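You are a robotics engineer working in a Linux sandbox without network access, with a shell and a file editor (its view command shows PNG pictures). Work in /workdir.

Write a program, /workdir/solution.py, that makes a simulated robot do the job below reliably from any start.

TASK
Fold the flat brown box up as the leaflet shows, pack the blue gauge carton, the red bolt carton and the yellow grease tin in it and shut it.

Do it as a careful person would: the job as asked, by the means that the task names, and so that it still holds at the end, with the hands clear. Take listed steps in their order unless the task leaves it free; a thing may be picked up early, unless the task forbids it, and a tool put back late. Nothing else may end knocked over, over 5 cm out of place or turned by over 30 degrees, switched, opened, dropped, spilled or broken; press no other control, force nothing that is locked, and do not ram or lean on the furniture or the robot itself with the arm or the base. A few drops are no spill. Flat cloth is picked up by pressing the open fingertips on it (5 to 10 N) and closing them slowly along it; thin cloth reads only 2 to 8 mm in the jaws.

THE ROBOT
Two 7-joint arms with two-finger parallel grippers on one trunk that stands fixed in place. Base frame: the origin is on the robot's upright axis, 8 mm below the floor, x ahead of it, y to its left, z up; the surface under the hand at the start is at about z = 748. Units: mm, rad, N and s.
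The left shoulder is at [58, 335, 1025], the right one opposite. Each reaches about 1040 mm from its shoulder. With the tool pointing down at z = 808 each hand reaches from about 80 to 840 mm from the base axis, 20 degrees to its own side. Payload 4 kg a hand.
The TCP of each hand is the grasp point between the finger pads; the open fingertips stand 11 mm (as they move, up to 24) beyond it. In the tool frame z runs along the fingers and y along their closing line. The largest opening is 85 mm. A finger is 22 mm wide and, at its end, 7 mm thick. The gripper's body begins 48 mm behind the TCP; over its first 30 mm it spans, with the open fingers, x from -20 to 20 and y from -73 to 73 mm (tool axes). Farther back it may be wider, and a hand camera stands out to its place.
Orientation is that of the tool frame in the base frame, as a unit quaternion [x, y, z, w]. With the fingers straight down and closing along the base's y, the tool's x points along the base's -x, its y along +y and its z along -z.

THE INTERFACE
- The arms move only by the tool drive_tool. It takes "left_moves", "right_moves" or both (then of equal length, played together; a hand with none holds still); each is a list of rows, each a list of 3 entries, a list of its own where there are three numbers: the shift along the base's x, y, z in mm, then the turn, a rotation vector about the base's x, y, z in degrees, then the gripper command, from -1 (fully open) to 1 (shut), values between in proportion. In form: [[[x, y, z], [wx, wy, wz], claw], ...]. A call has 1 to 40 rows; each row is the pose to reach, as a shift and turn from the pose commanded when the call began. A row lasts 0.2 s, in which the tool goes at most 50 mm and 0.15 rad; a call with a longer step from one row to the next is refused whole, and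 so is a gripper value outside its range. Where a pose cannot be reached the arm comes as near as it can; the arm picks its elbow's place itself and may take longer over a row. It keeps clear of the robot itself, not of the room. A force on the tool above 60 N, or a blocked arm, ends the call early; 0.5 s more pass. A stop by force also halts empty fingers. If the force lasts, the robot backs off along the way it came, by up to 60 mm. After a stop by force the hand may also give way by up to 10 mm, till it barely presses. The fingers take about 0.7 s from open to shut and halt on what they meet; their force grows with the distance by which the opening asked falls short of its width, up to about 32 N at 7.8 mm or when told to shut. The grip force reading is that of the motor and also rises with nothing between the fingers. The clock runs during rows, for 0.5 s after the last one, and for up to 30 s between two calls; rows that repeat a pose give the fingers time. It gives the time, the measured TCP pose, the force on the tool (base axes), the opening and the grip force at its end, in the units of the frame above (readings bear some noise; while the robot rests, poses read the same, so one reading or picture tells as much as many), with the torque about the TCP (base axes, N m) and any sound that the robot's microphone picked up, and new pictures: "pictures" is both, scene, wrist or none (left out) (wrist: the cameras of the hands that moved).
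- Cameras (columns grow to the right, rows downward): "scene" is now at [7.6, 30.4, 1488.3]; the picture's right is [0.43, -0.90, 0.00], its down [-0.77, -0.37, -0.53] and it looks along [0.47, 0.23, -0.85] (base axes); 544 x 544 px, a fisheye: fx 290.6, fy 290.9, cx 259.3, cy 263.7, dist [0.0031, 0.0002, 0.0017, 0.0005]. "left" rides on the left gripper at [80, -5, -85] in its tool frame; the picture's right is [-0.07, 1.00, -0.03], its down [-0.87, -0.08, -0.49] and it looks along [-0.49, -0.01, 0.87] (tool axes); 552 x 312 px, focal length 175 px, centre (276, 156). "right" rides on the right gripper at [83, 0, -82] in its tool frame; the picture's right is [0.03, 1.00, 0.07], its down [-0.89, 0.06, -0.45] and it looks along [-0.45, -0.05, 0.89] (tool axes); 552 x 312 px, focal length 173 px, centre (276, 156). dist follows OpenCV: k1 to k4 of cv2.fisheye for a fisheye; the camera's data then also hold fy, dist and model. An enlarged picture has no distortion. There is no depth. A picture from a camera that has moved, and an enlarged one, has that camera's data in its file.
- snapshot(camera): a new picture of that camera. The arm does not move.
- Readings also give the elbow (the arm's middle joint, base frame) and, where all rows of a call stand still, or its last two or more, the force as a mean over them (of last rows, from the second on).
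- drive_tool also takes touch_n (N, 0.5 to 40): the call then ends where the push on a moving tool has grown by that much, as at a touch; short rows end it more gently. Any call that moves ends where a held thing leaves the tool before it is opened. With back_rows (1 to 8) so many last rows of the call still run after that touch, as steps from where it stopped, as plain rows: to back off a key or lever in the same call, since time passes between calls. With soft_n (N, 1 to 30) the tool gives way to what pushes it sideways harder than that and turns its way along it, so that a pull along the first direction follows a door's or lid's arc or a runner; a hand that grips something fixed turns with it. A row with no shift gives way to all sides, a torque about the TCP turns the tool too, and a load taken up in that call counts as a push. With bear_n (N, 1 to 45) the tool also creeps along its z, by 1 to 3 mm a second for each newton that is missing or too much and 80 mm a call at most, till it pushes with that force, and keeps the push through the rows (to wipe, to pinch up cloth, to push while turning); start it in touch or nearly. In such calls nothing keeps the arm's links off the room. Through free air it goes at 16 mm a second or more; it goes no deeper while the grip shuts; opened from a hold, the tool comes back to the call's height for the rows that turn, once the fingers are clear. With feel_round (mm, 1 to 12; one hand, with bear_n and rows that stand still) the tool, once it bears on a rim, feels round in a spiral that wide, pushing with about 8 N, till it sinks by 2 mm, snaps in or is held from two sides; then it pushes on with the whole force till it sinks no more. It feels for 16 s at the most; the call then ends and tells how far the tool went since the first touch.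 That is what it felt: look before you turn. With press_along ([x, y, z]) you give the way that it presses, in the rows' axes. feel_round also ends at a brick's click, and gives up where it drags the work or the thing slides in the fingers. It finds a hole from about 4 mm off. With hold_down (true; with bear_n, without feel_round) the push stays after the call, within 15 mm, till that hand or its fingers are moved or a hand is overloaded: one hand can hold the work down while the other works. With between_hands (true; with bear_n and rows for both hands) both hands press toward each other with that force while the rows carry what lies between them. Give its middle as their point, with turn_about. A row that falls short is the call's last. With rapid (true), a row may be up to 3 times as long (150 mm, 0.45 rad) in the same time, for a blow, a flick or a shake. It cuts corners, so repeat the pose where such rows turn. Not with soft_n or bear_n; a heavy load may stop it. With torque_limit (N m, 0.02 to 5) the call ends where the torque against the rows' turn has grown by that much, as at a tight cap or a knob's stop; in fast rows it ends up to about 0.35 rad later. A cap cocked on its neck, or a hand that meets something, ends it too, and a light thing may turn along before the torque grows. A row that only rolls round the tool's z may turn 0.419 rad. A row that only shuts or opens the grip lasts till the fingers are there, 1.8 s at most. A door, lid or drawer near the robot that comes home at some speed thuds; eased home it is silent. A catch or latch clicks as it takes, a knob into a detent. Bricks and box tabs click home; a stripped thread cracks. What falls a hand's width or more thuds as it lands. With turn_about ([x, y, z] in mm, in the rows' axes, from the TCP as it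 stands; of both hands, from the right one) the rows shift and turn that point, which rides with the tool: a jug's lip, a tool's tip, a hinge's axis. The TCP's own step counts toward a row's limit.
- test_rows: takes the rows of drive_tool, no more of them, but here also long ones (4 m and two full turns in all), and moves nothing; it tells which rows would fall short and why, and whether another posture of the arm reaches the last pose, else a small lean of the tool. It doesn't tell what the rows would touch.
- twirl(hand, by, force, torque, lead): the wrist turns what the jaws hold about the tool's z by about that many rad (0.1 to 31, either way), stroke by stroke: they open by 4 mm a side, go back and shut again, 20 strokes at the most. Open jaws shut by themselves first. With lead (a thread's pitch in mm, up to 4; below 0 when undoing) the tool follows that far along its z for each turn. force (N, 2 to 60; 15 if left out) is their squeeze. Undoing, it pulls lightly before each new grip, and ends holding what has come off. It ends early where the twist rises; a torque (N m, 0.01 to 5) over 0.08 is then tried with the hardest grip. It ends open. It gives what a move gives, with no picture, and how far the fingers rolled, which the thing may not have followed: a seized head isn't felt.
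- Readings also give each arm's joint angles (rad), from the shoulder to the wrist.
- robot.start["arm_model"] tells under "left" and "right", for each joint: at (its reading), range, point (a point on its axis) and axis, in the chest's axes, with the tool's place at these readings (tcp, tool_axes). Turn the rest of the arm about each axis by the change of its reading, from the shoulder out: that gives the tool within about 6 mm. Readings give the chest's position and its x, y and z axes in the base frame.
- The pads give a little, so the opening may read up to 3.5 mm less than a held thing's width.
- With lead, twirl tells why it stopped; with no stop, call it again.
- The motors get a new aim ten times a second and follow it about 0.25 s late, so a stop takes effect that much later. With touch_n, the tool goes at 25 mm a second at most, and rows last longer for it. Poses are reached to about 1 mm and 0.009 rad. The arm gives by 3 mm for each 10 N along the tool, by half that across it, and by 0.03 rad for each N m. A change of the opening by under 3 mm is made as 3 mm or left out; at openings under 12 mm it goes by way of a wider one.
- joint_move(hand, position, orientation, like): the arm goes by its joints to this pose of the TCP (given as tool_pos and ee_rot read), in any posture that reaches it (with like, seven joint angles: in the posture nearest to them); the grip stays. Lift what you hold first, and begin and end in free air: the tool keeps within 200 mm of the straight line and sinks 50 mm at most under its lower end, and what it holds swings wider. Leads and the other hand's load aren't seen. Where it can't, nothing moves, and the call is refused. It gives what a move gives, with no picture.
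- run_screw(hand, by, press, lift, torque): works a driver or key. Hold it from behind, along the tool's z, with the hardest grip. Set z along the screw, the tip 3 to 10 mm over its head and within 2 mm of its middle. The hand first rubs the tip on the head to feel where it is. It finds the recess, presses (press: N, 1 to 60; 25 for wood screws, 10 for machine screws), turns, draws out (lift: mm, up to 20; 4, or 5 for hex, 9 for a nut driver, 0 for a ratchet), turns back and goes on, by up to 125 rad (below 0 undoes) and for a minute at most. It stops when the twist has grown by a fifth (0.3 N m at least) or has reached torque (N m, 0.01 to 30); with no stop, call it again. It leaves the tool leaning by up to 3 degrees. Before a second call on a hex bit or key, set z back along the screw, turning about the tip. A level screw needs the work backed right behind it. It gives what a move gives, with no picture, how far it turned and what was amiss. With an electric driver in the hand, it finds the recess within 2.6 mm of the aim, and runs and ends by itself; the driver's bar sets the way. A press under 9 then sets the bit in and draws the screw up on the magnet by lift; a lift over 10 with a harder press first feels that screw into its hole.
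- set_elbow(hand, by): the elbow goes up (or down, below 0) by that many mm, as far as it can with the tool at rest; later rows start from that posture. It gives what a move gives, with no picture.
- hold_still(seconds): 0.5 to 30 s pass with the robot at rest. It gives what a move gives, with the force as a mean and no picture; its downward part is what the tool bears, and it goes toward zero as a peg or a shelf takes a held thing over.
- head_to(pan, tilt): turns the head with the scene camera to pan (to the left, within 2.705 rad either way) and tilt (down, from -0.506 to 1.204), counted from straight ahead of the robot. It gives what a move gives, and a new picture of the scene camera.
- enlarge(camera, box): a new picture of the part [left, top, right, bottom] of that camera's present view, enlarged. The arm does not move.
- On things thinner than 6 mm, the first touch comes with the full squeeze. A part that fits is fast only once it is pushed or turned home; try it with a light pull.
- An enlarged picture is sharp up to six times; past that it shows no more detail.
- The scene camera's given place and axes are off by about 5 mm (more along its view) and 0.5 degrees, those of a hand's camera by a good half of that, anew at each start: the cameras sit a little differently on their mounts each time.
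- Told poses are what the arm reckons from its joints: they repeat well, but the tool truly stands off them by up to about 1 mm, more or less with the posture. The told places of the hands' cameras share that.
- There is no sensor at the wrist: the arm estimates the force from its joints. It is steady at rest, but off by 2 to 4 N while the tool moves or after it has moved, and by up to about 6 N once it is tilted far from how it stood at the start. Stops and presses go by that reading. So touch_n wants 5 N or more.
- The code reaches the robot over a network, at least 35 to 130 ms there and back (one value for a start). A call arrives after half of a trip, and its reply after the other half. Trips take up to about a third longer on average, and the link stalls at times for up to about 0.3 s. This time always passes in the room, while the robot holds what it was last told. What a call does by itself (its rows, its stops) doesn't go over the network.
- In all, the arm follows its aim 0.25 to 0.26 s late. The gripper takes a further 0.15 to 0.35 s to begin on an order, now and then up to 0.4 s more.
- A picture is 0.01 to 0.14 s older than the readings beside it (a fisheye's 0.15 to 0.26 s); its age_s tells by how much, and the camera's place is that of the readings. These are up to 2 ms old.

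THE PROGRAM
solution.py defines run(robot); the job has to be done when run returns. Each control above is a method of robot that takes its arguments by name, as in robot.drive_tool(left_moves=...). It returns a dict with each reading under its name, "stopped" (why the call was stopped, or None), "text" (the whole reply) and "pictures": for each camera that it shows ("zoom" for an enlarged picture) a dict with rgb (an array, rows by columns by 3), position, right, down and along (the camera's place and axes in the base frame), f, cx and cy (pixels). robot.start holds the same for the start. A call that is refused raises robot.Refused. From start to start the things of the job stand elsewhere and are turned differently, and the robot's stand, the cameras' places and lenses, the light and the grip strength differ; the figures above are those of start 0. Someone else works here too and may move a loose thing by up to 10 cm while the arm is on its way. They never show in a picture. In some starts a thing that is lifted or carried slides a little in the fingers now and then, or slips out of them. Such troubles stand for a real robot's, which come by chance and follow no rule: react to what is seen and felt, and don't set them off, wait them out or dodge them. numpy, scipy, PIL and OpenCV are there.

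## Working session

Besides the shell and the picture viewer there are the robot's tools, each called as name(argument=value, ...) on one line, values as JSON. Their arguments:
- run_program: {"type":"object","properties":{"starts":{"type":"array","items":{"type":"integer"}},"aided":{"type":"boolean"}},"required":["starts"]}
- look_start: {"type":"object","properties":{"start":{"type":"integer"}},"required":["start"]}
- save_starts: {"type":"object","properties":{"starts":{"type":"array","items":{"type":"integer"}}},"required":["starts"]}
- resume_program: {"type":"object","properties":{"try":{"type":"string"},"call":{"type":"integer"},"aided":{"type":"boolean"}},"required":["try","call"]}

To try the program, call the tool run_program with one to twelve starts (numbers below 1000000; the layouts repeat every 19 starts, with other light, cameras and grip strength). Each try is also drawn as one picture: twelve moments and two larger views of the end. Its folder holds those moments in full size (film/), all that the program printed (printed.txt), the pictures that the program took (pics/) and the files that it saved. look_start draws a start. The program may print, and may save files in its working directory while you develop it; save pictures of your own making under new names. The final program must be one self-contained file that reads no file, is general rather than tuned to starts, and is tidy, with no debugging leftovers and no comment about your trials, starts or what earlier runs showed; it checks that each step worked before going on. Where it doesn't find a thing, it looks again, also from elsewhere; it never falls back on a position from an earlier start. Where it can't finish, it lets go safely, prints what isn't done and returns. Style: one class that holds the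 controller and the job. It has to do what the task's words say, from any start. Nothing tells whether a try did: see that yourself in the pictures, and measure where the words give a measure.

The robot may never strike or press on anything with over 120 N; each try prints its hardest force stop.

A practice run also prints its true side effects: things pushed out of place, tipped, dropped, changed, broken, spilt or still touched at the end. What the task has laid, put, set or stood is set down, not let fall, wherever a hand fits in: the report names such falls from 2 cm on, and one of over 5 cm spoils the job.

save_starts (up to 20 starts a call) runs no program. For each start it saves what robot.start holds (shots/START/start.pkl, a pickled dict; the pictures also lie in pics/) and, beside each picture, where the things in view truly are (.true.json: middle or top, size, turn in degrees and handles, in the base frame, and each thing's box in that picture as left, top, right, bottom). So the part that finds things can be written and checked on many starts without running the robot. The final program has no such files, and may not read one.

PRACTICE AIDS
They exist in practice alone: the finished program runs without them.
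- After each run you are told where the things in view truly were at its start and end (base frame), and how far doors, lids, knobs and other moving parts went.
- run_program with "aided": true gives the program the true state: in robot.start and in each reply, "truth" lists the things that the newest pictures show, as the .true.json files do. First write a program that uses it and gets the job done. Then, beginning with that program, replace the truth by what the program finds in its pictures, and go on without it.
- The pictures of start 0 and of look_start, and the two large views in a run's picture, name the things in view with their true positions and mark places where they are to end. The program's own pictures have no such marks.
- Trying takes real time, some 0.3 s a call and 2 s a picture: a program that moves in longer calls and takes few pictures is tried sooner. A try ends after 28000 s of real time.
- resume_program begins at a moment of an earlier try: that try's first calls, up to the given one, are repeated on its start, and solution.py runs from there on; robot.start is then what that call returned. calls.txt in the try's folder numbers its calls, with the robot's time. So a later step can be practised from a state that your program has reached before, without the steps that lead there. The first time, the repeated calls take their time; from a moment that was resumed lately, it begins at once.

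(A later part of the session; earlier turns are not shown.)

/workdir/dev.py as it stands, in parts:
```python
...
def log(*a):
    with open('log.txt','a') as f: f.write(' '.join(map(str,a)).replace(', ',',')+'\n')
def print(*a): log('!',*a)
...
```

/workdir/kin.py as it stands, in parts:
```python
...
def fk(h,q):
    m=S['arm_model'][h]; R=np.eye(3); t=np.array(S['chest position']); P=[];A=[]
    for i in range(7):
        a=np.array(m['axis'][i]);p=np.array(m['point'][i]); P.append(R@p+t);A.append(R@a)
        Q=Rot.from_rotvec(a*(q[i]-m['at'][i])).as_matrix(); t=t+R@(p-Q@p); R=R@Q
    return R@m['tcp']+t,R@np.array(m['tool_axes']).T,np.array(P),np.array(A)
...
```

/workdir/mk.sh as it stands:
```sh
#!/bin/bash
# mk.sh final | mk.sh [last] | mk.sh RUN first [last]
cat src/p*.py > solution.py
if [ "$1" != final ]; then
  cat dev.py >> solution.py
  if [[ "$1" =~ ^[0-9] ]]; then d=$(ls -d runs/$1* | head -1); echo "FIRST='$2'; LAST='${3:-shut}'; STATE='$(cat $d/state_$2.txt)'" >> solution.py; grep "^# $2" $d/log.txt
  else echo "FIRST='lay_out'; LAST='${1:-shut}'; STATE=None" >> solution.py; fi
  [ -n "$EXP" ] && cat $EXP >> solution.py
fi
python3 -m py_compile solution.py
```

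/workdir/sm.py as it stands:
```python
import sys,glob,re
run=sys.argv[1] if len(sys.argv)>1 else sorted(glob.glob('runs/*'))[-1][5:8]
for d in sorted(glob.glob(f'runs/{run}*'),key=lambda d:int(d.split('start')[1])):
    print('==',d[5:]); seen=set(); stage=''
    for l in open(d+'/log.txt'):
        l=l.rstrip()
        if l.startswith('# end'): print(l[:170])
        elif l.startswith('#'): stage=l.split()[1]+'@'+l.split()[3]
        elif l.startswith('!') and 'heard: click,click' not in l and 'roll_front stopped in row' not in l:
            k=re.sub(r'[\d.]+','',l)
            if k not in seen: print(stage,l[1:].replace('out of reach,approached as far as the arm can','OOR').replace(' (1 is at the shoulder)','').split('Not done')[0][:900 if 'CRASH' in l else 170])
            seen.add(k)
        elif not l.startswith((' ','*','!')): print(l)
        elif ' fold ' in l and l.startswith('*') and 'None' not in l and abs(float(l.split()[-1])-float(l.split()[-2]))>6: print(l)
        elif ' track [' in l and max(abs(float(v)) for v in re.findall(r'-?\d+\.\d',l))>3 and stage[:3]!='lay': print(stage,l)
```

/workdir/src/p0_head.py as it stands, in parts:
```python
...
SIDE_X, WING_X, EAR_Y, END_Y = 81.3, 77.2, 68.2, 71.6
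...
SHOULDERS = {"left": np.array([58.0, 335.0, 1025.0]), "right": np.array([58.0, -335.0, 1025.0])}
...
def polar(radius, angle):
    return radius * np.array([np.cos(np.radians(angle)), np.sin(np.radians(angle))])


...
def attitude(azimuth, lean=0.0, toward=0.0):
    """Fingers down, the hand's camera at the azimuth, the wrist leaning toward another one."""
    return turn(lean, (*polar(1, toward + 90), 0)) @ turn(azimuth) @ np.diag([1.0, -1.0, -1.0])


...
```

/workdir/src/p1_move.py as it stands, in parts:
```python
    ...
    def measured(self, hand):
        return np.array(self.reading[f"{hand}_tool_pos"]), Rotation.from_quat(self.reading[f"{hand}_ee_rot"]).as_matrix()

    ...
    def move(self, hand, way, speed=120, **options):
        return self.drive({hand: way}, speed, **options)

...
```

run_program(starts=[3,4,6,7,9,12,13,17], aided=true)

```text
start 3: the program ran to its end; ended at 625 s after 238 calls; force stops 1, the hardest at 110 N; side effects: none; picture: runs/060_start3/film.png
truly, at the start (base frame, mm): flat brown box middle [504.0, 65.0, 735.0], turned 28.0 degrees; blue gauge carton middle [746.0, 10.0, 744.0], turned -27.0 degrees; flat brown box inside top [503.0, 66.0, 737.0], turned 28.0 degrees; red bolt carton middle [697.0, 110.0, 743.0], turned 8.0 degrees; yellow grease tin middle [788.0, 279.0, 744.0], turned -175.0 degrees; flat brown box right lid wing middle [500.0, 276.0, 735.0], turned to 0.0 degrees (shut 90.0, open 0.0); flat brown box inner wall middle [573.0, -67.0, 735.0], turned to 0.0 degrees (shut 90.0, open 0.0); flat brown box left front ear middle [457.0, -70.0, 735.0], turned to -0.0 degrees (shut 90.0, open 0.0); flat brown box wall top middle [561.0, -43.0, 735.0], turned to 0.0 degrees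 (shut 90.0, open 0.0); flat brown box front wall middle [548.0, -19.0, 735.0], turned to -0.0 degrees (shut 90.0, open 0.0); yellow towel middle [387.0, 508.0, 758.0], its own corners [[408.0, 522.0, 736.0], [446.0, 582.0, 751.0], [430.0, 578.0, 792.0], [375.0, 354.0, 742.0]], 23% lying open; flat brown box right back ear middle [553.0, 198.0, 735.0], turned to 0.0 degrees (shut 90.0, open 0.0); flat brown box lid flap middle [378.0, 304.0, 735.0], turned to 0.0 degrees (shut 90.0, open 0.0); flat brown box lid middle [418.0, 229.0, 735.0], turned to 0.0 degrees (shut 90.0, open 0.0); flat brown box left side middle [411.0, 16.0, 735.0], turned to 0.0 degrees (shut 90.0, open 0.0); flat brown box right front ear middle [642.0, 28.0, 735.0], turned to -0.0 degrees (shut 90.0, open 0.0)
truly, at the end (base frame, mm): flat brown box middle [502.0, -7.0, 735.0], turned -3.0 degrees; blue gauge carton middle [746.0, 10.0, 744.0], turned -27.0 degrees; flat brown box inside top [502.0, -6.0, 737.0], turned -3.0 degrees; red bolt carton middle [697.0, 110.0, 743.0], turned 8.0 degrees; yellow grease tin middle [788.0, 279.0, 744.0], turned -175.0 degrees; yellow towel middle [387.0, 508.0, 758.0], its own corners [[408.0, 522.0, 736.0], [446.0, 582.0, 751.0], [430.0, 578.0, 792.0], [375.0, 354.0, 742.0]], 23% lying open; flat brown box lid flap middle [515.0, 263.0, 735.0], turned to 0.0 degrees (shut 90.0, open 0.0); flat brown box left lid wing middle [416.0, 185.0, 735.0], turned to 0.0 degrees (shut 90.0, open 0.0); flat brown box lid middle [511.0, 178.0, 735.0], turned to -0.5 degrees (shut 90.0, open 0.0); flat brown box wall top middle [499.0, -76.0, 783.0], turned to 70.0 degrees (shut 90.0, open 0.0); flat brown box left front ear middle [446.0, -73.0, 759.0], turned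 to 89.7 degrees (shut 90.0, open 0.0); flat brown box right lid wing middle [605.0, 176.0, 735.0], turned to 0.1 degrees (shut 90.0, open 0.0); red tray middle [685.0, -330.0, 748.0], turned -128.0 degrees; flat brown box left back ear middle [449.0, 69.0, 759.0], turned to 78.5 degrees (shut 90.0, open 0.0); flat brown box front wall middle [499.0, -79.0, 759.0], turned to 89.7 degrees (shut 90.0, open 0.0); flat brown box inner wall middle [499.0, -72.0, 761.0], turned to 107.5 degrees (shut 90.0, open 0.0)
truly, parts that move: flat brown box right lid wing turns from 90 (shut) to 0 (open) degrees: 0 at the start, 0 to 0.1 on the way, 0.1 at the end; flat brown box inner wall turns from 90 (shut) to 0 (open) degrees: 0 at the start, 0 to 108 on the way, 107.5 at the end; flat brown box left front ear turns from 90 (shut) to 0 (open) degrees: -0 at the start, -6.4 to 140.9 on the way, 89.7 at the end; flat brown box wall top turns from 90 (shut) to 0 (open) degrees: 0 at the start, 0 to 98.6 on the way, 70 at the end; flat brown box front wall turns from 90 (shut) to 0 (open) degrees: -0 at the start, -0 to 90.6 on the way, 89.7 at the end; flat brown box right back ear turns from 90 (shut) to 0 (open) degrees: 0 at the start, -7.1 to 137.9 on the way, 78.9 at the end; flat brown box lid flap turns from 90 (shut) to 0 (open) degrees: 0 at the start, 0 to 0 on the way, 0 at the end; flat brown box lid turns from 90 (shut) to 0 (open) degrees: 0 at the start, -0.9 to 0.1 on the way, -0.5 at the end

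start 4: the program ran to its end; ended at 987 s after 402 calls; force stops 0; side effects: none; picture: runs/060_start4/film.png
truly, at the start (base frame, mm): flat brown box middle [583.0, -22.0, 732.0], turned -9.0 degrees; blue gauge carton middle [533.0, -306.0, 741.0], turned 47.0 degrees; flat brown box inside top [584.0, -21.0, 733.0], turned -9.0 degrees; red bolt carton middle [808.0, 43.0, 739.0], turned 78.0 degrees; yellow grease tin middle [779.0, -119.0, 741.0], turned -121.0 degrees; flat brown box inner wall middle [561.0, -169.0, 732.0], turned to 0.0 degrees (shut 90.0, open 0.0); flat brown box left lid wing middle [518.0, 178.0, 732.0], turned to 0.0 degrees (shut 90.0, open 0.0); flat brown box wall top middle [565.0, -143.0, 732.0], turned to 0.0 degrees (shut 90.0, open 0.0); flat brown box left back ear middle [494.0, 87.0, 732.0], turned to 0.0 degrees (shut 90.0, open 0.0); flat brown box left front ear middle [465.0, -103.0, 732.0], turned to -0.0 degrees (shut 90.0, open 0.0); flat brown box lid middle [611.0, 161.0, 732.0], turned to 0.0 degrees (shut 90.0, open 0.0); flat brown box front wall middle [569.0, -116.0, 732.0], turned to -0.0 degrees (shut 90.0, open 0.0); flat brown box back wall middle [598.0, 72.0, 732.0], turned to -0.0 degrees (shut 90.0, open 0.0); flat brown box lid flap middle [624.0, 245.0, 732.0], turned to 0.0 degrees (shut 90.0, open 0.0); flat brown box left side middle [479.0, -6.0, 732.0], turned to -0.0 degrees (shut 90.0, open 0.0); flat brown box right front ear middle [673.0, -134.0, 732.0], turned to -0.0 degrees (shut 90.0, open 0.0)
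truly, at the end (base frame, mm): flat brown box middle [516.0, -56.0, 732.0], turned -9.0 degrees; blue gauge carton middle [487.0, -37.0, 744.0], turned -100.0 degrees; flat brown box inside top [516.0, -55.0, 733.0], turned -9.0 degrees; red bolt carton middle [551.0, -37.0, 742.0], turned 171.0 degrees; red tray middle [520.0, -437.0, 746.0], turned -82.0 degrees; yellow towel middle [584.0, 406.0, 755.0], its own corners [[609.0, 411.0, 733.0], [665.0, 455.0, 747.0], [648.0, 457.0, 789.0], [520.0, 265.0, 739.0]], 23% lying open; flat brown box wall top middle [504.0, -124.0, 780.0], turned to 80.5 degrees (shut 90.0, open 0.0); steel knurled nut middle [469.0, -678.0, 868.0], turned -133.0 degrees; flat brown box front wall middle [504.0, -127.0, 756.0], turned to 89.5 degrees (shut 90.0, open 0.0); flat brown box inner wall middle [505.0, -120.0, 757.0], turned to 98.6 degrees (shut 90.0, open 0.0); flat brown box lid flap middle [506.0, -116.0, 759.0], turned to 86.5 degrees (shut 90.0, open 0.0); lantern handle middle [440.0, -709.0, 877.0], turned -133.0 degrees; lantern hood middle [440.0, -709.0, 832.0], turned -133.0 degrees; steel knurled nut middle [411.0, -740.0, 868.0], turned -133.0 degrees; orange lantern middle [423.0, -693.0, 804.0], turned -133.0 degrees; flat brown box lid middle [517.0, -49.0, 778.0], turned to 93.1 degrees (shut 90.0, open 0.0)
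truly, parts that move: flat brown box inner wall turns from 90 (shut) to 0 (open) degrees: 0 at the start, 0 to 109.3 on the way, 98.6 at the end; flat brown box left lid wing turns from 90 (shut) to 0 (open) degrees: 0 at the start, 0 to 155.4 on the way, 92.3 at the end; flat brown box wall top turns from 90 (shut) to 0 (open) degrees: 0 at the start, 0 to 97.8 on the way, 80.5 at the end; flat brown box left back ear turns from 90 (shut) to 0 (open) degrees: 0 at the start, -8.1 to 140 on the way, 89.6 at the end; flat brown box left front ear turns from 90 (shut) to 0 (open) degrees: -0 at the start, -8.1 to 141.5 on the way, 89.6 at the end; flat brown box lid turns from 90 (shut) to 0 (open) degrees: 0 at the start, -0.6 to 93.1 on the way, 93.1 at the end; flat brown box front wall turns from 90 (shut) to 0 (open) degrees: -0 at the start, -0 to 90.5 on the way, 89.5 at the end; flat brown box back wall turns from 90 (shut) to 0 (open) degrees: -0 at the start, -0.7 to 90.6 on the way, 87.3 at the end

start 6: the program ran to its end; ended at 990 s after 401 calls; force stops 0; side effects: none; picture: runs/060_start6/film.png
truly, at the start (base frame, mm): flat brown box middle [506.0, 34.0, 749.0], turned -4.0 degrees; blue gauge carton middle [639.0, -211.0, 757.0], turned -26.0 degrees; flat brown box inside top [506.0, 36.0, 750.0], turned -4.0 degrees; red bolt carton middle [703.0, 180.0, 757.0], turned 89.0 degrees; yellow grease tin middle [685.0, -47.0, 758.0], turned 107.0 degrees; flat brown box inner wall middle [496.0, -114.0, 749.0], turned to 0.0 degrees (shut 90.0, open 0.0); flat brown box wall top middle [497.0, -87.0, 749.0], turned to 0.0 degrees (shut 90.0, open 0.0); flat brown box front wall middle [499.0, -61.0, 749.0],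 turned to -0.0 degrees (shut 90.0, open 0.0); flat brown box right front ear middle [604.0, -70.0, 749.0], turned to -0.0 degrees (shut 90.0, open 0.0); flat brown box left front ear middle [394.0, -56.0, 749.0], turned to -0.0 degrees (shut 90.0, open 0.0); flat brown box left lid wing middle [424.0, 229.0, 749.0], turned to 0.0 degrees (shut 90.0, open 0.0); flat brown box left back ear middle [407.0, 136.0, 749.0], turned to 0.0 degrees (shut 90.0, open 0.0); flat brown box lid middle [518.0, 219.0, 749.0], turned to 0.0 degrees (shut 90.0, open 0.0); red tray middle [558.0, -392.0, 763.0], turned -124.0 degrees; flat brown box back wall middle [512.0, 130.0, 749.0], turned to -0.0 degrees (shut 90.0, open 0.0); flat brown box right side middle [611.0, 27.0, 749.0], turned to -0.0 degrees (shut 90.0, open 0.0)
truly, at the end (base frame, mm): flat brown box middle [491.0, -33.0, 749.0], turned -5.0 degrees; flat brown box inside top [491.0, -31.0, 750.0], turned -5.0 degrees; red bolt carton middle [526.0, -8.0, 760.0], turned 176.0 degrees; steel knurled nut middle [499.0, -515.0, 885.0], turned -103.0 degrees; lantern handle middle [489.0, -557.0, 894.0], turned -103.0 degrees; lantern hood middle [489.0, -557.0, 849.0], turned -103.0 degrees; steel knurled nut middle [479.0, -599.0, 885.0], turned -103.0 degrees; yellow towel middle [537.0, 481.0, 772.0], its own corners [[562.0, 487.0, 750.0], [616.0, 533.0, 764.0], [599.0, 535.0, 806.0], [479.0, 337.0, 755.0]], 23% lying open; orange lantern middle [467.0, -552.0, 821.0], turned -103.0 degrees; red tray middle [558.0, -392.0, 763.0], turned -124.0 degrees; flat brown box wall top middle [485.0, -101.0, 796.0], turned to 83.4 degrees (shut 90.0, open 0.0); flat brown box front wall middle [485.0, -105.0, 772.0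], turned to 89.4 degrees (shut 90.0, open 0.0); flat brown box inner wall middle [485.0, -98.0, 773.0], turned to 95.7 degrees (shut 90.0, open 0.0); flat brown box lid flap middle [486.0, -93.0, 775.0], turned to 86.4 degrees (shut 90.0, open 0.0); flat brown box lid middle [491.0, -26.0, 795.0], turned to 93.2 degrees (shut 90.0, open 0.0); flat brown box back wall middle [496.0, 39.0, 772.0], turned to 87.3 degrees (shut 90.0, open 0.0)
truly, parts that move: flat brown box inner wall turns from 90 (shut) to 0 (open) degrees: 0 at the start, 0 to 108.4 on the way, 95.7 at the end; flat brown box wall top turns from 90 (shut) to 0 (open) degrees: 0 at the start, 0 to 97.4 on the way, 83.4 at the end; flat brown box front wall turns from 90 (shut) to 0 (open) degrees: -0 at the start, -0 to 90.6 on the way, 89.4 at the end; flat brown box right front ear turns from 90 (shut) to 0 (open) degrees: -0 at the start, -6.1 to 139.5 on the way, 89.6 at the end; flat brown box left front ear turns from 90 (shut) to 0 (open) degrees: -0 at the start, -7.4 to 141.9 on the way, 89.6 at the end; flat brown box left lid wing turns from 90 (shut) to 0 (open) degrees: 0 at the start, 0 to 156.4 on the way, 92.6 at the end; flat brown box left back ear turns from 90 (shut) to 0 (open) degrees: 0 at the start, -7.4 to 142.2 on the way, 89.5 at the end; flat brown box lid turns from 90 (shut) to 0 (open) degrees: 0 at the start, -0.2 to 93.2 on the way, 93.2 at the end

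start 7: the program ran to its end; ended at 930 s after 373 calls; force stops 0; side effects: none; picture: runs/060_start7/film.png
truly, at the start (base frame, mm): flat brown box middle [470.0, -140.0, 736.0], turned 18.0 degrees; blue gauge carton middle [660.0, 12.0, 744.0], turned 5.0 degrees; flat brown box inside top [469.0, -138.0, 737.0], turned 18.0 degrees; red bolt carton middle [670.0, -109.0, 743.0], turned 99.0 degrees; yellow grease tin middle [635.0, 140.0, 745.0], turned -152.0 degrees; flat brown box wall top middle [506.0, -257.0, 736.0], turned to -0.0 degrees (shut 90.0, open 0.0); flat brown box front wall middle [498.0, -231.0, 736.0], turned to -0.0 degrees (shut 90.0, open 0.0); flat brown box inner wall middle [514.0, -282.0, 736.0], turned to 0.0 degrees (shut 90.0, open 0.0); flat brown box left front ear middle [399.0, -265.0, 736.0], turned to -0.0 degrees (shut 90.0, open 0.0); flat brown box right lid wing middle [503.0, 68.0, 736.0], turned to 0.0 degrees (shut 90.0, open 0.0); flat brown box right front ear middle [599.0, -201.0, 736.0], turned to -0.0 degrees (shut 90.0, open 0.0); flat brown box left side middle [369.0, -172.0, 736.0], turned to -0.0 degrees (shut 90.0, open 0.0); flat brown box right side middle [570.0, -108.0, 736.0], turned to -0.0 degrees (shut 90.0, open 0.0); flat brown box right back ear middle [541.0, -18.0, 736.0], turned to 0.0 degrees (shut 90.0, open 0.0); flat brown box lid middle [414.0, 37.0, 736.0], turned to -0.0 degrees (shut 90.0, open 0.0); flat brown box lid flap middle [388.0, 118.0, 736.0], turned to 0.0 degrees (shut 90.0, open 0.0)
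truly, at the end (base frame, mm): flat brown box middle [462.0, -55.0, 736.0], turned -1.0 degrees; blue gauge carton middle [429.0, -39.0, 747.0], turned -92.0 degrees; flat brown box inside top [462.0, -53.0, 737.0], turned -1.0 degrees; red bolt carton middle [494.0, -29.0, 746.0], turned -2.0 degrees; yellow grease tin middle [493.0, -81.0, 748.0], turned 132.0 degrees; yellow towel middle [353.0, 482.0, 759.0], its own corners [[375.0, 494.0, 737.0], [414.0, 553.0, 751.0], [397.0, 550.0, 793.0], [337.0, 327.0, 742.0]], 23% lying open; flat brown box wall top middle [460.0, -123.0, 783.0], turned to 80.7 degrees (shut 90.0, open 0.0); flat brown box front wall middle [460.0, -127.0, 759.0], turned to 89.5 degrees (shut 90.0, open 0.0); flat brown box inner wall middle [460.0, -120.0, 761.0], turned to 98.3 degrees (shut 90.0, open 0.0); flat brown box lid flap middle [460.0, -115.0, 761.0], turned to 86.0 degrees (shut 90.0, open 0.0); red tray middle [644.0, -400.0, 749.0], turned -94.0 degrees; orange lantern middle [611.0, -599.0, 808.0], turned -16.0 degrees; flat brown box lid middle [462.0, -48.0, 781.0], turned to 93.6 degrees (shut 90.0, open 0.0); flat brown box left side middle [380.0, -53.0, 759.0], turned to 89.4 degrees (shut 90.0, open 0.0); flat brown box left lid wing middle [386.0, -49.0, 764.0], turned to 93.7 degrees (shut 90.0, open 0.0); flat brown box right lid wing middle [537.0, -52.0, 764.0], turned to 94.7 degrees (shut 90.0, open 0.0)
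truly, parts that move: flat brown box wall top turns from 90 (shut) to 0 (open) degrees: -0 at the start, -0 to 97.7 on the way, 80.7 at the end; flat brown box front wall turns from 90 (shut) to 0 (open) degrees: -0 at the start, -0 to 90.4 on the way, 89.5 at the end; flat brown box inner wall turns from 90 (shut) to 0 (open) degrees: 0 at the start, 0 to 108.2 on the way, 98.3 at the end; flat brown box left front ear turns from 90 (shut) to 0 (open) degrees: -0 at the start, -10.3 to 142 on the way, 89.6 at the end; flat brown box right lid wing turns from 90 (shut) to 0 (open) degrees: 0 at the start, 0 to 159 on the way, 94.7 at the end; flat brown box right front ear turns from 90 (shut) to 0 (open) degrees: -0 at the start, -7.7 to 139.3 on the way, 89.6 at the end; flat brown box left side turns from 90 (shut) to 0 (open) degrees: -0 at the start, -0 to 139.4 on the way, 89.4 at the end; flat brown box right side turns from 90 (shut) to 0 (open) degrees: -0 at the start, -0 to 138.2 on the way, 89.4 at the end

start 9: the program ran to its end; ended at 943 s after 375 calls; force stops 0; side effects: none; picture: runs/060_start9/film.png
truly, at the start (base frame, mm): flat brown box middle [459.0, -85.0, 733.0], turned 58.0 degrees; blue gauge carton middle [725.0, -19.0, 741.0], turned -154.0 degrees; flat brown box inside top [458.0, -84.0, 735.0], turned 58.0 degrees; red bolt carton middle [752.0, -132.0, 741.0], turned -134.0 degrees; yellow grease tin middle [589.0, 121.0, 741.0], turned -52.0 degrees; flat brown box left front ear middle [486.0, -226.0, 733.0], turned to -0.0 degrees (shut 90.0, open 0.0); flat brown box left side middle [403.0, -174.0, 733.0], turned to 0.0 degrees (shut 90.0, open 0.0); flat brown box front wall middle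 [540.0, -136.0, 733.0], turned to -0.0 degrees (shut 90.0, open 0.0); flat brown box wall top middle [563.0, -150.0, 733.0], turned to -0.0 degrees (shut 90.0, open 0.0); flat brown box inner wall middle [585.0, -164.0, 733.0], turned to -0.0 degrees (shut 90.0, open 0.0); flat brown box right back ear middle [435.0, 54.0, 733.0], turned to 0.0 degrees (shut 90.0, open 0.0); flat brown box right lid wing middle [350.0, 95.0, 733.0], turned to 0.0 degrees (shut 90.0, open 0.0); flat brown box right side middle [515.0, 4.0, 733.0], turned to -0.0 degrees (shut 90.0, open 0.0); flat brown box left back ear middle [323.0, -124.0, 733.0], turned to 0.0 degrees (shut 90.0, open 0.0); flat brown box back wall middle [379.0, -34.0, 733.0], turned to -0.0 degrees (shut 90.0, open 0.0); steel knurled nut middle [642.0, -562.0, 869.0], turned -35.0 degrees
truly, at the end (base frame, mm): flat brown box middle [478.0, -141.0, 733.0], turned 10.0 degrees; flat brown box inside top [477.0, -139.0, 735.0], turned 10.0 degrees; yellow grease tin middle [513.0, -159.0, 744.0], turned -57.0 degrees; yellow towel middle [409.0, 422.0, 756.0], its own corners [[431.0, 434.0, 734.0], [471.0, 493.0, 749.0], [454.0, 490.0, 790.0], [393.0, 267.0, 740.0]], 23% lying open; flat brown box wall top middle [490.0, -208.0, 781.0], turned to 80.5 degrees (shut 90.0, open 0.0); flat brown box front wall middle [490.0, -212.0, 757.0], turned to 89.5 degrees (shut 90.0, open 0.0); flat brown box inner wall middle [489.0, -205.0, 758.0], turned to 98.5 degrees (shut 90.0, open 0.0); flat brown box lid flap middle [488.0, -200.0, 759.0], turned to 86.1 degrees (shut 90.0, open 0.0); flat brown box left side middle [397.0, -156.0, 757.0], turned to 89.4 degrees (shut 90.0, open 0.0); flat brown box left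 lid wing middle [402.0, -150.0, 761.0], turned to 94.0 degrees (shut 90.0, open 0.0); flat brown box lid middle [476.0, -134.0, 779.0], turned to 93.6 degrees (shut 90.0, open 0.0); flat brown box right lid wing middle [552.0, -123.0, 761.0], turned to 93.6 degrees (shut 90.0, open 0.0); flat brown box left back ear middle [411.0, -83.0, 757.0], turned to 89.4 degrees (shut 90.0, open 0.0); flat brown box right side middle [558.0, -127.0, 757.0], turned to 89.4 degrees (shut 90.0, open 0.0); red tray middle [687.0, -404.0, 746.0], turned -123.0 degrees; flat brown box back wall middle [465.0, -69.0, 757.0], turned to 87.4 degrees (shut 90.0, open 0.0)
truly, parts that move: flat brown box left front ear turns from 90 (shut) to 0 (open) degrees: -0 at the start, -5.4 to 140.4 on the way, 89.6 at the end; flat brown box left side turns from 90 (shut) to 0 (open) degrees: 0 at the start, 0 to 137.1 on the way, 89.4 at the end; flat brown box front wall turns from 90 (shut) to 0 (open) degrees: -0 at the start, -0 to 90.4 on the way, 89.5 at the end; flat brown box wall top turns from 90 (shut) to 0 (open) degrees: -0 at the start, -0 to 97.2 on the way, 80.5 at the end; flat brown box inner wall turns from 90 (shut) to 0 (open) degrees: -0 at the start, -0 to 109.3 on the way, 98.5 at the end; flat brown box right back ear turns from 90 (shut) to 0 (open) degrees: 0 at the start, -7.5 to 139.1 on the way, 89.4 at the end; flat brown box right lid wing turns from 90 (shut) to 0 (open) degrees: 0 at the start, 0 to 157.1 on the way, 93.6 at the end; flat brown box right side turns from 90 (shut) to 0 (open) degrees: -0 at the start, -0 to 138.1 on the way, 89.4 at the end

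start 12: the program ran to its end; ended at 1002 s after 400 calls; force stops 0; side effects: none; picture: runs/060_start12/film.png
truly, at the start (base frame, mm): flat brown box middle [574.0, 53.0, 751.0], turned 10.0 degrees; blue gauge carton middle [617.0, -181.0, 760.0], turned 149.0 degrees; flat brown box inside top [574.0, 55.0, 752.0], turned 10.0 degrees; red bolt carton middle [721.0, 139.0, 759.0], turned 22.0 degrees; yellow grease tin middle [725.0, -75.0, 760.0], turned 170.0 degrees; flat brown box left lid wing middle [448.0, 222.0, 751.0], turned to 0.0 degrees (shut 90.0, open 0.0); flat brown box lid middle [542.0, 235.0, 751.0], turned to -0.0 degrees (shut 90.0, open 0.0); flat brown box lid flap middle [527.0, 319.0, 751.0], turned to 0.0 degrees (shut 90.0, open 0.0); flat brown box left back ear middle [454.0, 128.0, 751.0], turned to 0.0 degrees (shut 90.0, open 0.0); flat brown box back wall middle [558.0, 147.0, 751.0], turned to -0.0 degrees (shut 90.0, open 0.0); flat brown box right lid wing middle [635.0, 255.0, 751.0], turned to 0.0 degrees (shut 90.0, open 0.0); flat brown box right back ear middle [661.0, 164.0, 751.0], turned to 0.0 degrees (shut 90.0, open 0.0); flat brown box left side middle [471.0, 35.0, 751.0], turned to -0.0 degrees (shut 90.0, open 0.0); flat brown box left front ear middle [488.0, -61.0, 751.0], turned to -0.0 degrees (shut 90.0, open 0.0); flat brown box right side middle [678.0, 71.0, 751.0], turned to -0.0 degrees (shut 90.0, open 0.0); flat brown box inner wall middle [600.0, -94.0, 751.0], turned to 0.0 degrees (shut 90.0, open 0.0)
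truly, at the end (base frame, mm): flat brown box middle [544.0, 11.0, 751.0], turned -4.0 degrees; blue gauge carton middle [513.0, 31.0, 763.0], turned 85.0 degrees; flat brown box inside top [544.0, 12.0, 752.0], turned -4.0 degrees; red bolt carton middle [581.0, 35.0, 762.0], turned -5.0 degrees; yellow grease tin middle [575.0, -14.0, 763.0], turned 61.0 degrees; steel knurled nut middle [554.0, -473.0, 887.0], turned -115.0 degrees; lantern handle middle [536.0, -512.0, 896.0], turned -115.0 degrees; lantern hood middle [536.0, -512.0, 851.0], turned -115.0 degrees; steel knurled nut middle [518.0, -551.0, 887.0], turned -115.0 degrees; orange lantern middle [515.0, -502.0, 823.0], turned -115.0 degrees; flat brown box left lid wing middle [473.0, 84.0, 851.0], turned to 91.1 degrees (shut 90.0, open 0.0); red tray middle [637.0, -333.0, 765.0], turned -114.0 degrees; yellow towel middle [543.0, 583.0, 774.0], its own corners [[567.0, 591.0, 752.0], [617.0, 642.0, 766.0], [600.0, 642.0, 808.0], [497.0, 435.0, 758.0]], 23% lying open; flat brown box lid middle [551.0, 96.0, 853.0], turned to 51.8 degrees (shut 90.0, open 0.0); flat brown box lid flap middle [548.0, 66.0, 929.0], turned to 38.8 degrees (shut 90.0, open 0.0); flat brown box left back ear middle [494.0, 85.0, 775.0], turned to 86.2 degrees (shut 90.0, open 0.0)
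truly, parts that move: flat brown box left lid wing turns from 90 (shut) to 0 (open) degrees: 0 at the start, 0 to 155.8 on the way, 91.1 at the end; flat brown box lid turns from 90 (shut) to 0 (open) degrees: -0 at the start, -0.3 to 87 on the way, 51.8 at the end; flat brown box lid flap turns from 90 (shut) to 0 (open) degrees: 0 at the start, -1.7 to 93.7 on the way, 38.8 at the end; flat brown box left back ear turns from 90 (shut) to 0 (open) degrees: 0 at the start, -6.4 to 140.3 on the way, 86.2 at the end; flat brown box back wall turns from 90 (shut) to 0 (open) degrees: -0 at the start, -0.2 to 90.6 on the way, 51.3 at the end; flat brown box right lid wing turns from 90 (shut) to 0 (open) degrees: 0 at the start, 0 to 155.5 on the way, 91.1 at the end; flat brown box right back ear turns from 90 (shut) to 0 (open) degrees: 0 at the start, -6 to 141 on the way, 89.2 at the end; flat brown box left side turns from 90 (shut) to 0 (open) degrees: -0 at the start, -0 to 137.6 on the way, 88.9 at the end

start 13: the program ran to its end; ended at 1194 s after 477 calls; force stops 0; side effects: none; picture: runs/060_start13/film.png
truly, at the start (base frame, mm): flat brown box middle [634.0, 48.0, 745.0], turned 2.0 degrees; blue gauge carton middle [805.0, 53.0, 753.0], turned 90.0 degrees; flat brown box inside top [634.0, 50.0, 746.0], turned 2.0 degrees; red bolt carton middle [684.0, -208.0, 753.0], turned -9.0 degrees; yellow grease tin middle [840.0, 213.0, 753.0], turned 11.0 degrees; flat brown box left lid wing middle [532.0, 232.0, 745.0], turned to 0.0 degrees (shut 90.0, open 0.0); flat brown box left back ear middle [525.0, 138.0, 745.0], turned to 0.0 degrees (shut 90.0, open 0.0); flat brown box lid middle [626.0, 233.0, 745.0],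 turned to -0.0 degrees (shut 90.0, open 0.0); flat brown box back wall middle [630.0, 143.0, 745.0], turned to -0.0 degrees (shut 90.0, open 0.0); flat brown box left side middle [529.0, 44.0, 745.0], turned to -0.0 degrees (shut 90.0, open 0.0); flat brown box lid flap middle [623.0, 319.0, 745.0], turned to 0.0 degrees (shut 90.0, open 0.0); red tray middle [556.0, -294.0, 759.0], turned -54.0 degrees; flat brown box left front ear middle [533.0, -54.0, 745.0], turned to -0.0 degrees (shut 90.0, open 0.0); flat brown box right lid wing middle [721.0, 240.0, 745.0], turned to 0.0 degrees (shut 90.0, open 0.0); flat brown box inner wall middle [641.0, -100.0, 745.0], turned to 0.0 degrees (shut 90.0, open 0.0); flat brown box right back ear middle [735.0, 147.0, 745.0], turned to 0.0 degrees (shut 90.0, open 0.0)
truly, at the end (base frame, mm): flat brown box middle [548.0, 16.0, 745.0], turned -12.0 degrees; flat brown box inside top [549.0, 18.0, 746.0], turned -12.0 degrees; yellow grease tin middle [573.0, -14.0, 756.0], turned -76.0 degrees; steel knurled nut middle [548.0, -501.0, 881.0], turned -128.0 degrees; lantern handle middle [522.0, -535.0, 890.0], turned -128.0 degrees; steel knurled nut middle [495.0, -569.0, 881.0], turned -128.0 degrees; lantern hood middle [522.0, -535.0, 845.0], turned -128.0 degrees; orange lantern middle [504.0, -521.0, 817.0], turned -128.0 degrees; red tray middle [556.0, -294.0, 759.0], turned -54.0 degrees; corroded battery middle [402.0, -668.0, 796.0], turned -161.0 degrees; flat brown box back wall middle [563.0, 87.0, 768.0], turned to 87.5 degrees (shut 90.0, open 0.0); flat brown box wall top middle [534.0, -51.0, 792.0], turned to 80.3 degrees (shut 90.0, open 0.0); yellow towel middle [670.0, 564.0, 768.0], its own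 corners [[695.0, 567.0, 746.0], [754.0, 607.0, 760.0], [737.0, 610.0, 802.0], [597.0, 427.0, 752.0]], 23% lying open; flat brown box left front ear middle [483.0, -40.0, 768.0], turned to 89.6 degrees (shut 90.0, open 0.0); flat brown box left lid wing middle [475.0, 36.0, 772.0], turned to 94.8 degrees (shut 90.0, open 0.0); flat brown box front wall middle [534.0, -54.0, 768.0], turned to 89.5 degrees (shut 90.0, open 0.0)
truly, parts that move: flat brown box left lid wing turns from 90 (shut) to 0 (open) degrees: 0 at the start, 0 to 159.4 on the way, 94.8 at the end; flat brown box left back ear turns from 90 (shut) to 0 (open) degrees: 0 at the start, -10.2 to 143.5 on the way, 89.6 at the end; flat brown box lid turns from 90 (shut) to 0 (open) degrees: -0 at the start, -0.5 to 94.5 on the way, 94.5 at the end; flat brown box back wall turns from 90 (shut) to 0 (open) degrees: -0 at the start, -0.1 to 90.6 on the way, 87.5 at the end; flat brown box left side turns from 90 (shut) to 0 (open) degrees: -0 at the start, -0 to 139.4 on the way, 89.5 at the end; flat brown box lid flap turns from 90 (shut) to 0 (open) degrees: 0 at the start, -3.2 to 105.1 on the way, 85.2 at the end; flat brown box left front ear turns from 90 (shut) to 0 (open) degrees: -0 at the start, -10.2 to 142.4 on the way, 89.6 at the end; flat brown box right lid wing turns from 90 (shut) to 0 (open) degrees: 0 at the start, 0 to 161.5 on the way, 96.1 at the end

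start 17: the program ran to its end; ended at 1234 s after 455 calls; force stops 0; side effects: none; picture: runs/060_start17/film.png
truly, at the start (base frame, mm): flat brown box middle [477.0, -100.0, 748.0], turned 33.0 degrees; blue gauge carton middle [712.0, -52.0, 756.0], turned 48.0 degrees; flat brown box inside top [476.0, -99.0, 750.0], turned 33.0 degrees; red bolt carton middle [729.0, -174.0, 757.0], turned -26.0 degrees; yellow grease tin middle [646.0, 97.0, 757.0], turned -18.0 degrees; flat brown box left front ear middle [443.0, -240.0, 748.0], turned to -0.0 degrees (shut 90.0, open 0.0); flat brown box wall top middle [544.0, -202.0, 748.0], turned to -0.0 degrees (shut 90.0, open 0.0); flat brown box inner wall middle [559.0, -224.0, 748.0], turned to -0.0 degrees (shut 90.0, open 0.0); flat brown box front wall middle [529.0, -180.0, 748.0], turned to -0.0 degrees (shut 90.0, open 0.0); flat brown box left side middle [389.0, -159.0, 748.0], turned to 0.0 degrees (shut 90.0, open 0.0); flat brown box right front ear middle [618.0, -124.0, 748.0], turned to -0.0 degrees (shut 90.0, open 0.0); flat brown box right lid wing middle [452.0, 109.0, 748.0], turned to 0.0 degrees (shut 90.0, open 0.0); red tray middle [663.0, -392.0, 762.0], turned -94.0 degrees; flat brown box lid middle [374.0, 54.0, 748.0], turned to -0.0 degrees (shut 90.0, open 0.0); flat brown box lid flap middle [327.0, 125.0, 748.0], turned to 0.0 degrees (shut 90.0, open 0.0); flat brown box left back ear middle [337.0, -79.0, 748.0], turned to 0.0 degrees (shut 90.0, open 0.0)
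truly, at the end (base frame, mm): flat brown box middle [511.0, -37.0, 748.0], turned -4.0 degrees; blue gauge carton middle [480.0, -19.0, 759.0], turned -94.0 degrees; flat brown box inside top [511.0, -35.0, 750.0], turned -4.0 degrees; red bolt carton middle [547.0, -14.0, 760.0], turned -4.0 degrees; yellow grease tin middle [649.0, 96.0, 757.0], turned -18.0 degrees; flat brown box lid flap middle [527.0, 172.0, 884.0], turned to 48.9 degrees (shut 90.0, open 0.0); yellow towel middle [495.0, 516.0, 771.0], its own corners [[518.0, 526.0, 750.0], [565.0, 580.0, 764.0], [548.0, 579.0, 806.0], [459.0, 365.0, 755.0]], 23% lying open; flat brown box left lid wing middle [447.0, 117.0, 838.0], turned to 94.9 degrees (shut 90.0, open 0.0); flat brown box lid middle [523.0, 121.0, 822.0], turned to -0.4 degrees (shut 90.0, open 0.0); flat brown box wall top middle [506.0, -105.0, 796.0], turned to 80.5 degrees (shut 90.0, open 0.0); red tray middle [663.0, -392.0, 762.0], turned -94.0 degrees; flat brown box front wall middle [506.0, -109.0, 772.0], turned to 89.5 degrees (shut 90.0, open 0.0); flat brown box inner wall middle [506.0, -101.0, 773.0], turned to 98.5 degrees (shut 90.0, open 0.0); flat brown box right lid wing middle [597.0, 106.0, 838.0], turned to 95.4 degrees (shut 90.0, open 0.0); lantern hood middle [659.0, -598.0, 848.0], turned -90.0 degrees; orange lantern middle [636.0, -597.0, 820.0], turned -90.0 degrees
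truly, parts that move: flat brown box left front ear turns from 90 (shut) to 0 (open) degrees: -0 at the start, -7.7 to 139.8 on the way, 89.6 at the end; flat brown box wall top turns from 90 (shut) to 0 (open) degrees: -0 at the start, -0 to 97.4 on the way, 80.5 at the end; flat brown box inner wall turns from 90 (shut) to 0 (open) degrees: -0 at the start, -0 to 100.4 on the way, 98.5 at the end; flat brown box front wall turns from 90 (shut) to 0 (open) degrees: -0 at the start, -0 to 89.6 on the way, 89.5 at the end; flat brown box left side turns from 90 (shut) to 0 (open) degrees: 0 at the start, 0 to 138.2 on the way, 88.7 at the end; flat brown box right front ear turns from 90 (shut) to 0 (open) degrees: -0 at the start, -6.3 to 140.1 on the way, 89.6 at the end; flat brown box right lid wing turns from 90 (shut) to 0 (open) degrees: 0 at the start, 0 to 159.1 on the way, 95.4 at the end; flat brown box lid turns from 90 (shut) to 0 (open) degrees: -0 at the start, -0.4 to 4.4 on the way, -0.4 at the end
```

```bash
cd /workdir; python3 sm.py | cut -c1-200
```

```text
== 060_start3
fold_ears@81  TXT 108 sweep stopped in row 16 (left hand): the force on the tool passed its limit at 110 N (the readings are from after the stop); the commanded pose is now the measur
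fold_ears@81  fold the near front ear in: the arm was stopped: stopped in row 16 (left hand): the force on the tool passed its limit at 110 N (the readings are from after the stop); t
fold_front@118  lock the front wall: the inner wall does not lie against the front wall
fold_front@118  Gave up: could not lock the front wall. 
# end 238 625.4 LFe=90 RBe=79 F=90 T=70 I=108 B=0 Lid=0 Lw=0 Rw=0 Fl=0 box=[502,-7,735],-3,0 LBe=78 Ls=88 Rs=88 RFe=90
== 060_start4
fold_front@112  lock the front wall: not yet done
shut@380  The box is folded,packed and shut.
# end 402 985.3 Ls=89 Rs=89 LFe=90 RFe=90 F=90 T=80 I=99 Lw=92 Fl=86 box=[516,-56,732],-9,0 LBe=90 RBe=90 B=87 Lid=93 Rw=92
== 060_start6
fold_front@112  lock the front wall: the inner wall does not lie against the front wall
shut@355  TXT 370 tuck_flap stopped in row 3 (left hand): the held thing left the tool; the commanded pose is now the measured one
shut@355  shut the lid: not yet done
shut@355  The box is folded,packed and shut.
# end 401 987.5 LFe=90 RFe=90 LBe=90 F=89 T=83 I=96 Lid=93 Lw=93 Fl=86 box=[491,-33,749],-5,0 Rw=92 Ls=89 Rs=89 RBe=90 B=87
== 060_start7
shut@351  TXT 364 tuck_flap stopped in row 1 (left hand): the held thing left the tool; the commanded pose is now the measured one
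* 372 fold lid 108 93.6
shut@351  The box is folded,packed and shut.
# end 373 927.8 Ls=89 Rs=89 LFe=90 RFe=90 LBe=90 F=90 T=81 I=98 B=87 box=[462,-55,736],-1,0 Fl=86 RBe=90 Lid=94 Lw=94 Rw=95
== 060_start9
fold_front@113  lock the front wall: not yet done
fold_front@113 * 164 track [-3.3,-0.1,-0.1] -0.2
fold_front@113 * 165 track [-3.3,-0.1,-0.1] -0.2
shut@352  The box is folded,packed and shut.
# end 375 941.1 Ls=89 LFe=90 RFe=90 LBe=89 F=90 T=80 I=98 B=87 Rw=94 box=[478,-141,733],10,0 Rs=89 RBe=89 Lid=94 Lw=94 Fl=86
== 060_start12
shut@328  TXT 344 tuck_flap stopped in row 4 (left hand): the held thing left the tool; the commanded pose is now the measured one
shut@328  shut the lid: not yet done
* 399 fold lid 44 51.8
* 400 fold lid 44 51.8
shut@328  Gave up: could not shut the lid. 
# end 400 999.3 Ls=89 LFe=90 LBe=86 T=86 I=93 B=51 Lid=52 Lw=91 Rw=91 Fl=39 box=[544,11,751],-4,0 Rs=89 RFe=90 RBe=89 F=89
== 060_start13
lay_out@0  TXT 9 fly right hand OOR: row 1 (row 1: joint 4 at its end; short by 4.0 mm and 0.017 rad)
fold_front@115  lock the front wall: the inner wall does not lie against the front wall
shut@455  The box is folded,packed and shut.
# end 477 1191.9 Ls=90 LFe=90 LBe=90 F=90 T=80 I=99 Lid=94 Lw=95 Fl=85 box=[548,16,745],-12,0 Rs=90 RFe=90 RBe=90 B=88 Rw=96
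== 060_start17
pack@233  TXT 322 fly left hand OOR: row 22 (row 22: joint 4,6 at its end; short by 14.0 mm and 0.087 rad)
pack@233  pack the yellow grease tin: the left hand did not get to its place
pack@233  TXT 338 fly left hand OOR: row 4 (row 4: joint 4 at its end; short by 9.0 mm and 0.017 rad)
pack@233  TXT 339 fly left hand OOR: row 2 (row 2: joint 3,4,6 at its end; short by 18.0 mm and 0.122 rad)
pack@233  Gave up: not in the box: yellow grease tin. 
# end 455 1234.5 Ls=89 Rs=89 LFe=90 RFe=90 LBe=85 F=90 T=80 I=98 Fl=49 box=[511,-37,748],-4,0 Rw=95 RBe=85 B=41 Lid=0 Lw=95
```

```bash
cd /workdir; cat kin.py | head -30; grep -E "^  (9[5-9]|10[0-9]|11[0-4]) " runs/060_start3/log.txt | cut -c1-150; for s in 4 6 7 9 12 13 17; do sed -n '/^# fold_ears/,/^# fold_front/p' runs/060_start$s/log.txt | grep -E " fly l \[-?0\.|fly r \[-11" | sed -E 's/ F .* \[/ [/' | paste - -; done
```

```text
import pickle,numpy as np
from scipy.spatial.transform import Rotation as Rot
from lib import ori,rz
S=pickle.load(open('shots/5/start.pkl','rb'))
def fk(h,q):
    m=S['arm_model'][h]; R=np.eye(3); t=np.array(S['chest position']); P=[];A=[]
    for i in range(7):
        a=np.array(m['axis'][i]);p=np.array(m['point'][i]); P.append(R@p+t);A.append(R@a)
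        Q=Rot.from_rotvec(a*(q[i]-m['at'][i])).as_matrix(); t=t+R@(p-Q@p); R=R@Q
    return R@m['tcp']+t,R@np.array(m['tool_axes']).T,np.array(P),np.array(A)
if __name__=='__main__':
    np.set_printoptions(precision=2,suppress=True)
    for h in('left','right'):
        for q in([0,0,0,0,0,0,0],[0,.5,0,1.4,0,1.24,0],[0,.5,0,1.4,0,1.24,1],[.5,.5,0,1.4,0,1.24,0],[0,.5,.5,1.4,0,1.24,0]):
            p,R,P,A=fk(h,q); print(h,q,p,'x',R[:,0],'z',R[:,2],'elbow',P[3])
  95 fly r [-94.2,-352.4,221.0] F [1,0,0] [-1,-1,-1] w 0.0    [-10,9,-4,109,0,61,6]
  97 fly l [0.8,48.9,59.9] F [-1,0,2] [2,0,0] w 0.0    [7,41,-14,106,-40,29,17]
  98 hold l [0.7,49.6,13.0] F [0,1,0] [2,0,0] w 0.0    
  99 bear_down l [0.6,49.3,2.7] F [-8,8,35] [2,0,0] w 0.0    
  101 fly r [114.9,-102.7,23.7] F [0,0,-1] [-7,7,35] w 0.0  box=[490,-14,735],1,0  [18,52,-5,74,4,52,-23]
  102 sweep r [47.8,-43.9,24.1] F [0,0,0] [-7,7,35] w 0.0  Rs=80 RFe=139 F=0  
  104 sweep r [57.5,-100.2,23.9] F [1,-1,0] [-6,7,35] w 0.0  Rs=79 RFe=80  
  105 fly r [-94.3,-351.8,220.5] F [1,1,-1] [-6,6,35] w 0.0    [-6,9,0,109,0,61,6]
  107 fly r [-114.3,-102.5,23.2] F [1,0,0] [-6,6,35] w 0.0  box=[490,-15,735],1,0  [29,34,-5,118,6,26,-38]
  108 sweep r [-48.8,-83.6,24.7] F [1,1,0] [1,-2,3] w 0.0  Ls=82 LFe=66 B=1 Lid=-1 box=[496,2,735],0,0 STOP 
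  109 fly r [-94.0,-355.0,219.6] F [1,-1,-1] [0,-1,3] w 0.0  LFe=55  [-5,9,1,110,0,60,6]
  110 fly r [-92.4,-352.4,220.8] F [1,-1,0] [0,-1,3] w 0.0    [-5,9,1,109,0,61,6]
  112 bear_down l [-3.9,34.2,2.9] F [-6,6,36] [1,0,0] w 0.3    
  113 fly r [-115.2,-102.6,23.8] F [0,0,0] [-5,5,36] w 0.0  B=0 box=[496,1,735],0,0  [31,35,-4,116,5,28,-40]
  114 sweep r [-47.5,-44.6,24.4] F [0,0,-1] [-5,5,35] w 0.0  Ls=79 LFe=141  
  107 fly r [-114.8,-103.0,23.1] [18,35,-17,120,22,26,-64]	
  97 fly l [0.3,49.7,60.6] [2,42,-23,103,-26,30,5]	  107 fly r [-114.8,-103.1,23.2] [18,33,-19,120,22,29,-57]
  99 fly l [0.1,48.9,58.8] [8,41,-22,108,-35,22,8]	  100 fly l [0.0,50.5,59.7] [8,41,-22,109,-36,22,8]
  110 fly r [-114.5,-103.3,23.1] [41,31,14,128,-19,22,-9]	
  96 fly r [-115.0,-219.6,220.7] [7,9,17,110,-3,60,10]	  98 fly l [-0.5,50.3,60.4] [23,41,-17,107,-40,12,-7]
  106 fly r [-114.2,-214.3,220.3] [7,9,16,110,-3,60,11]	  108 fly r [-114.5,-103.6,23.7] [16,31,6,129,-10,20,10]
  112 fly r [-113.6,-213.9,220.7] [8,9,17,110,-3,60,11]	
  107 fly r [-114.4,-103.6,23.6] [39,35,5,109,-5,34,-32]	
  110 fly r [-114.8,-103.1,24.5] [42,37,9,107,-9,35,-39]	
  98 fly l [0.5,49.5,59.9] [8,42,-14,98,-33,35,11]	  108 fly r [-113.9,-103.6,23.3] [41,32,14,119,-15,30,-18]
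```

```bash
cd /workdir && python3 -c "
from kin import *
np.set_printoptions(precision=0,suppress=True)
for h,q in (('left',[7,47,-14,105,-45,25,24]),('right',[27,38,-5,108,6,34,-38])):
    p,R,P,A=fk(h,np.radians(q)); print(h,p,'elbow',P[3],'wrist',P[5])
"; sed -n 105,110p runs/060_start3/calls.txt | cut -c1-200; sed -n 101,105p runs/059_start3/calls.txt | cut -c1-200; ls runs/060_start3/film; grep -E "sweep r \[-4[0-9]" runs/054_start3/log.txt | cut -c1-140; cat runs/060_start3/printed.txt | head
```

```text
left [506.  50. 774.] elbow [ 365.  298. 1313.] wrist [ 495.  202. 1043.]
right [ 435. -109.  788.] elbow [ 293. -217. 1357.] wrist [ 433. -109. 1097.]
105 303.0 s drive_tool
106 303.0 s enlarge
107 306.5 s drive_tool
108 310.2 s drive_tool
109 313.8 s drive_tool
110 314.6 s drive_tool
101 296.0 s enlarge
102 299.6 s drive_tool
103 303.3 s drive_tool
104 306.7 s drive_tool
105 308.2 s drive_tool
00_0s.png
01_19s.png
02_47s.png
03_75s.png
04_104s.png
05_136s.png
06_203s.png
07_269s.png
08_335s.png
09_417s.png
10_519s.png
11_625s.png
  102 sweep r [-47.0,-43.9,23.6] F [1,-1,0] [-3,6,34] w 0.0  Ls=79 LFe=141 RBe=81 B=1 Lid=-1 box=[491,-14,735],1,0  
```

```bash
cd /workdir && cat > x.py <<'EOF'
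def exp(s):
    s.pose[:2]=[489,-15.5]; s.pose[3]=0.7
    s.aim={h:s.measured(h) for h in SHOULDERS}; s.opening=dict(left=0,right=0); s.holder='left'
    for angle in list(range(-20,100,20))+list(range(100,141,5)):
        cos,sin=polar(1,angle)
        try: s.move('right',[((-(86-42*sin+15*cos),-(EAR_Y+42*cos+13*sin),24),attitude(0),0)],60)
        except RuntimeError as e: log('STOPPED')
        if angle>=80: log('A',angle,s.reading['left_tool_pos'],s.reading['left_ft_force'],s.reading['left_elbow'],s.reading['right_elbow'],s.reading['right_ft_force'])
EOF
EXP=x.py ./mk.sh 060_start3 fold_ears
```

```text
# fold_ears call 81 t 231.5
```

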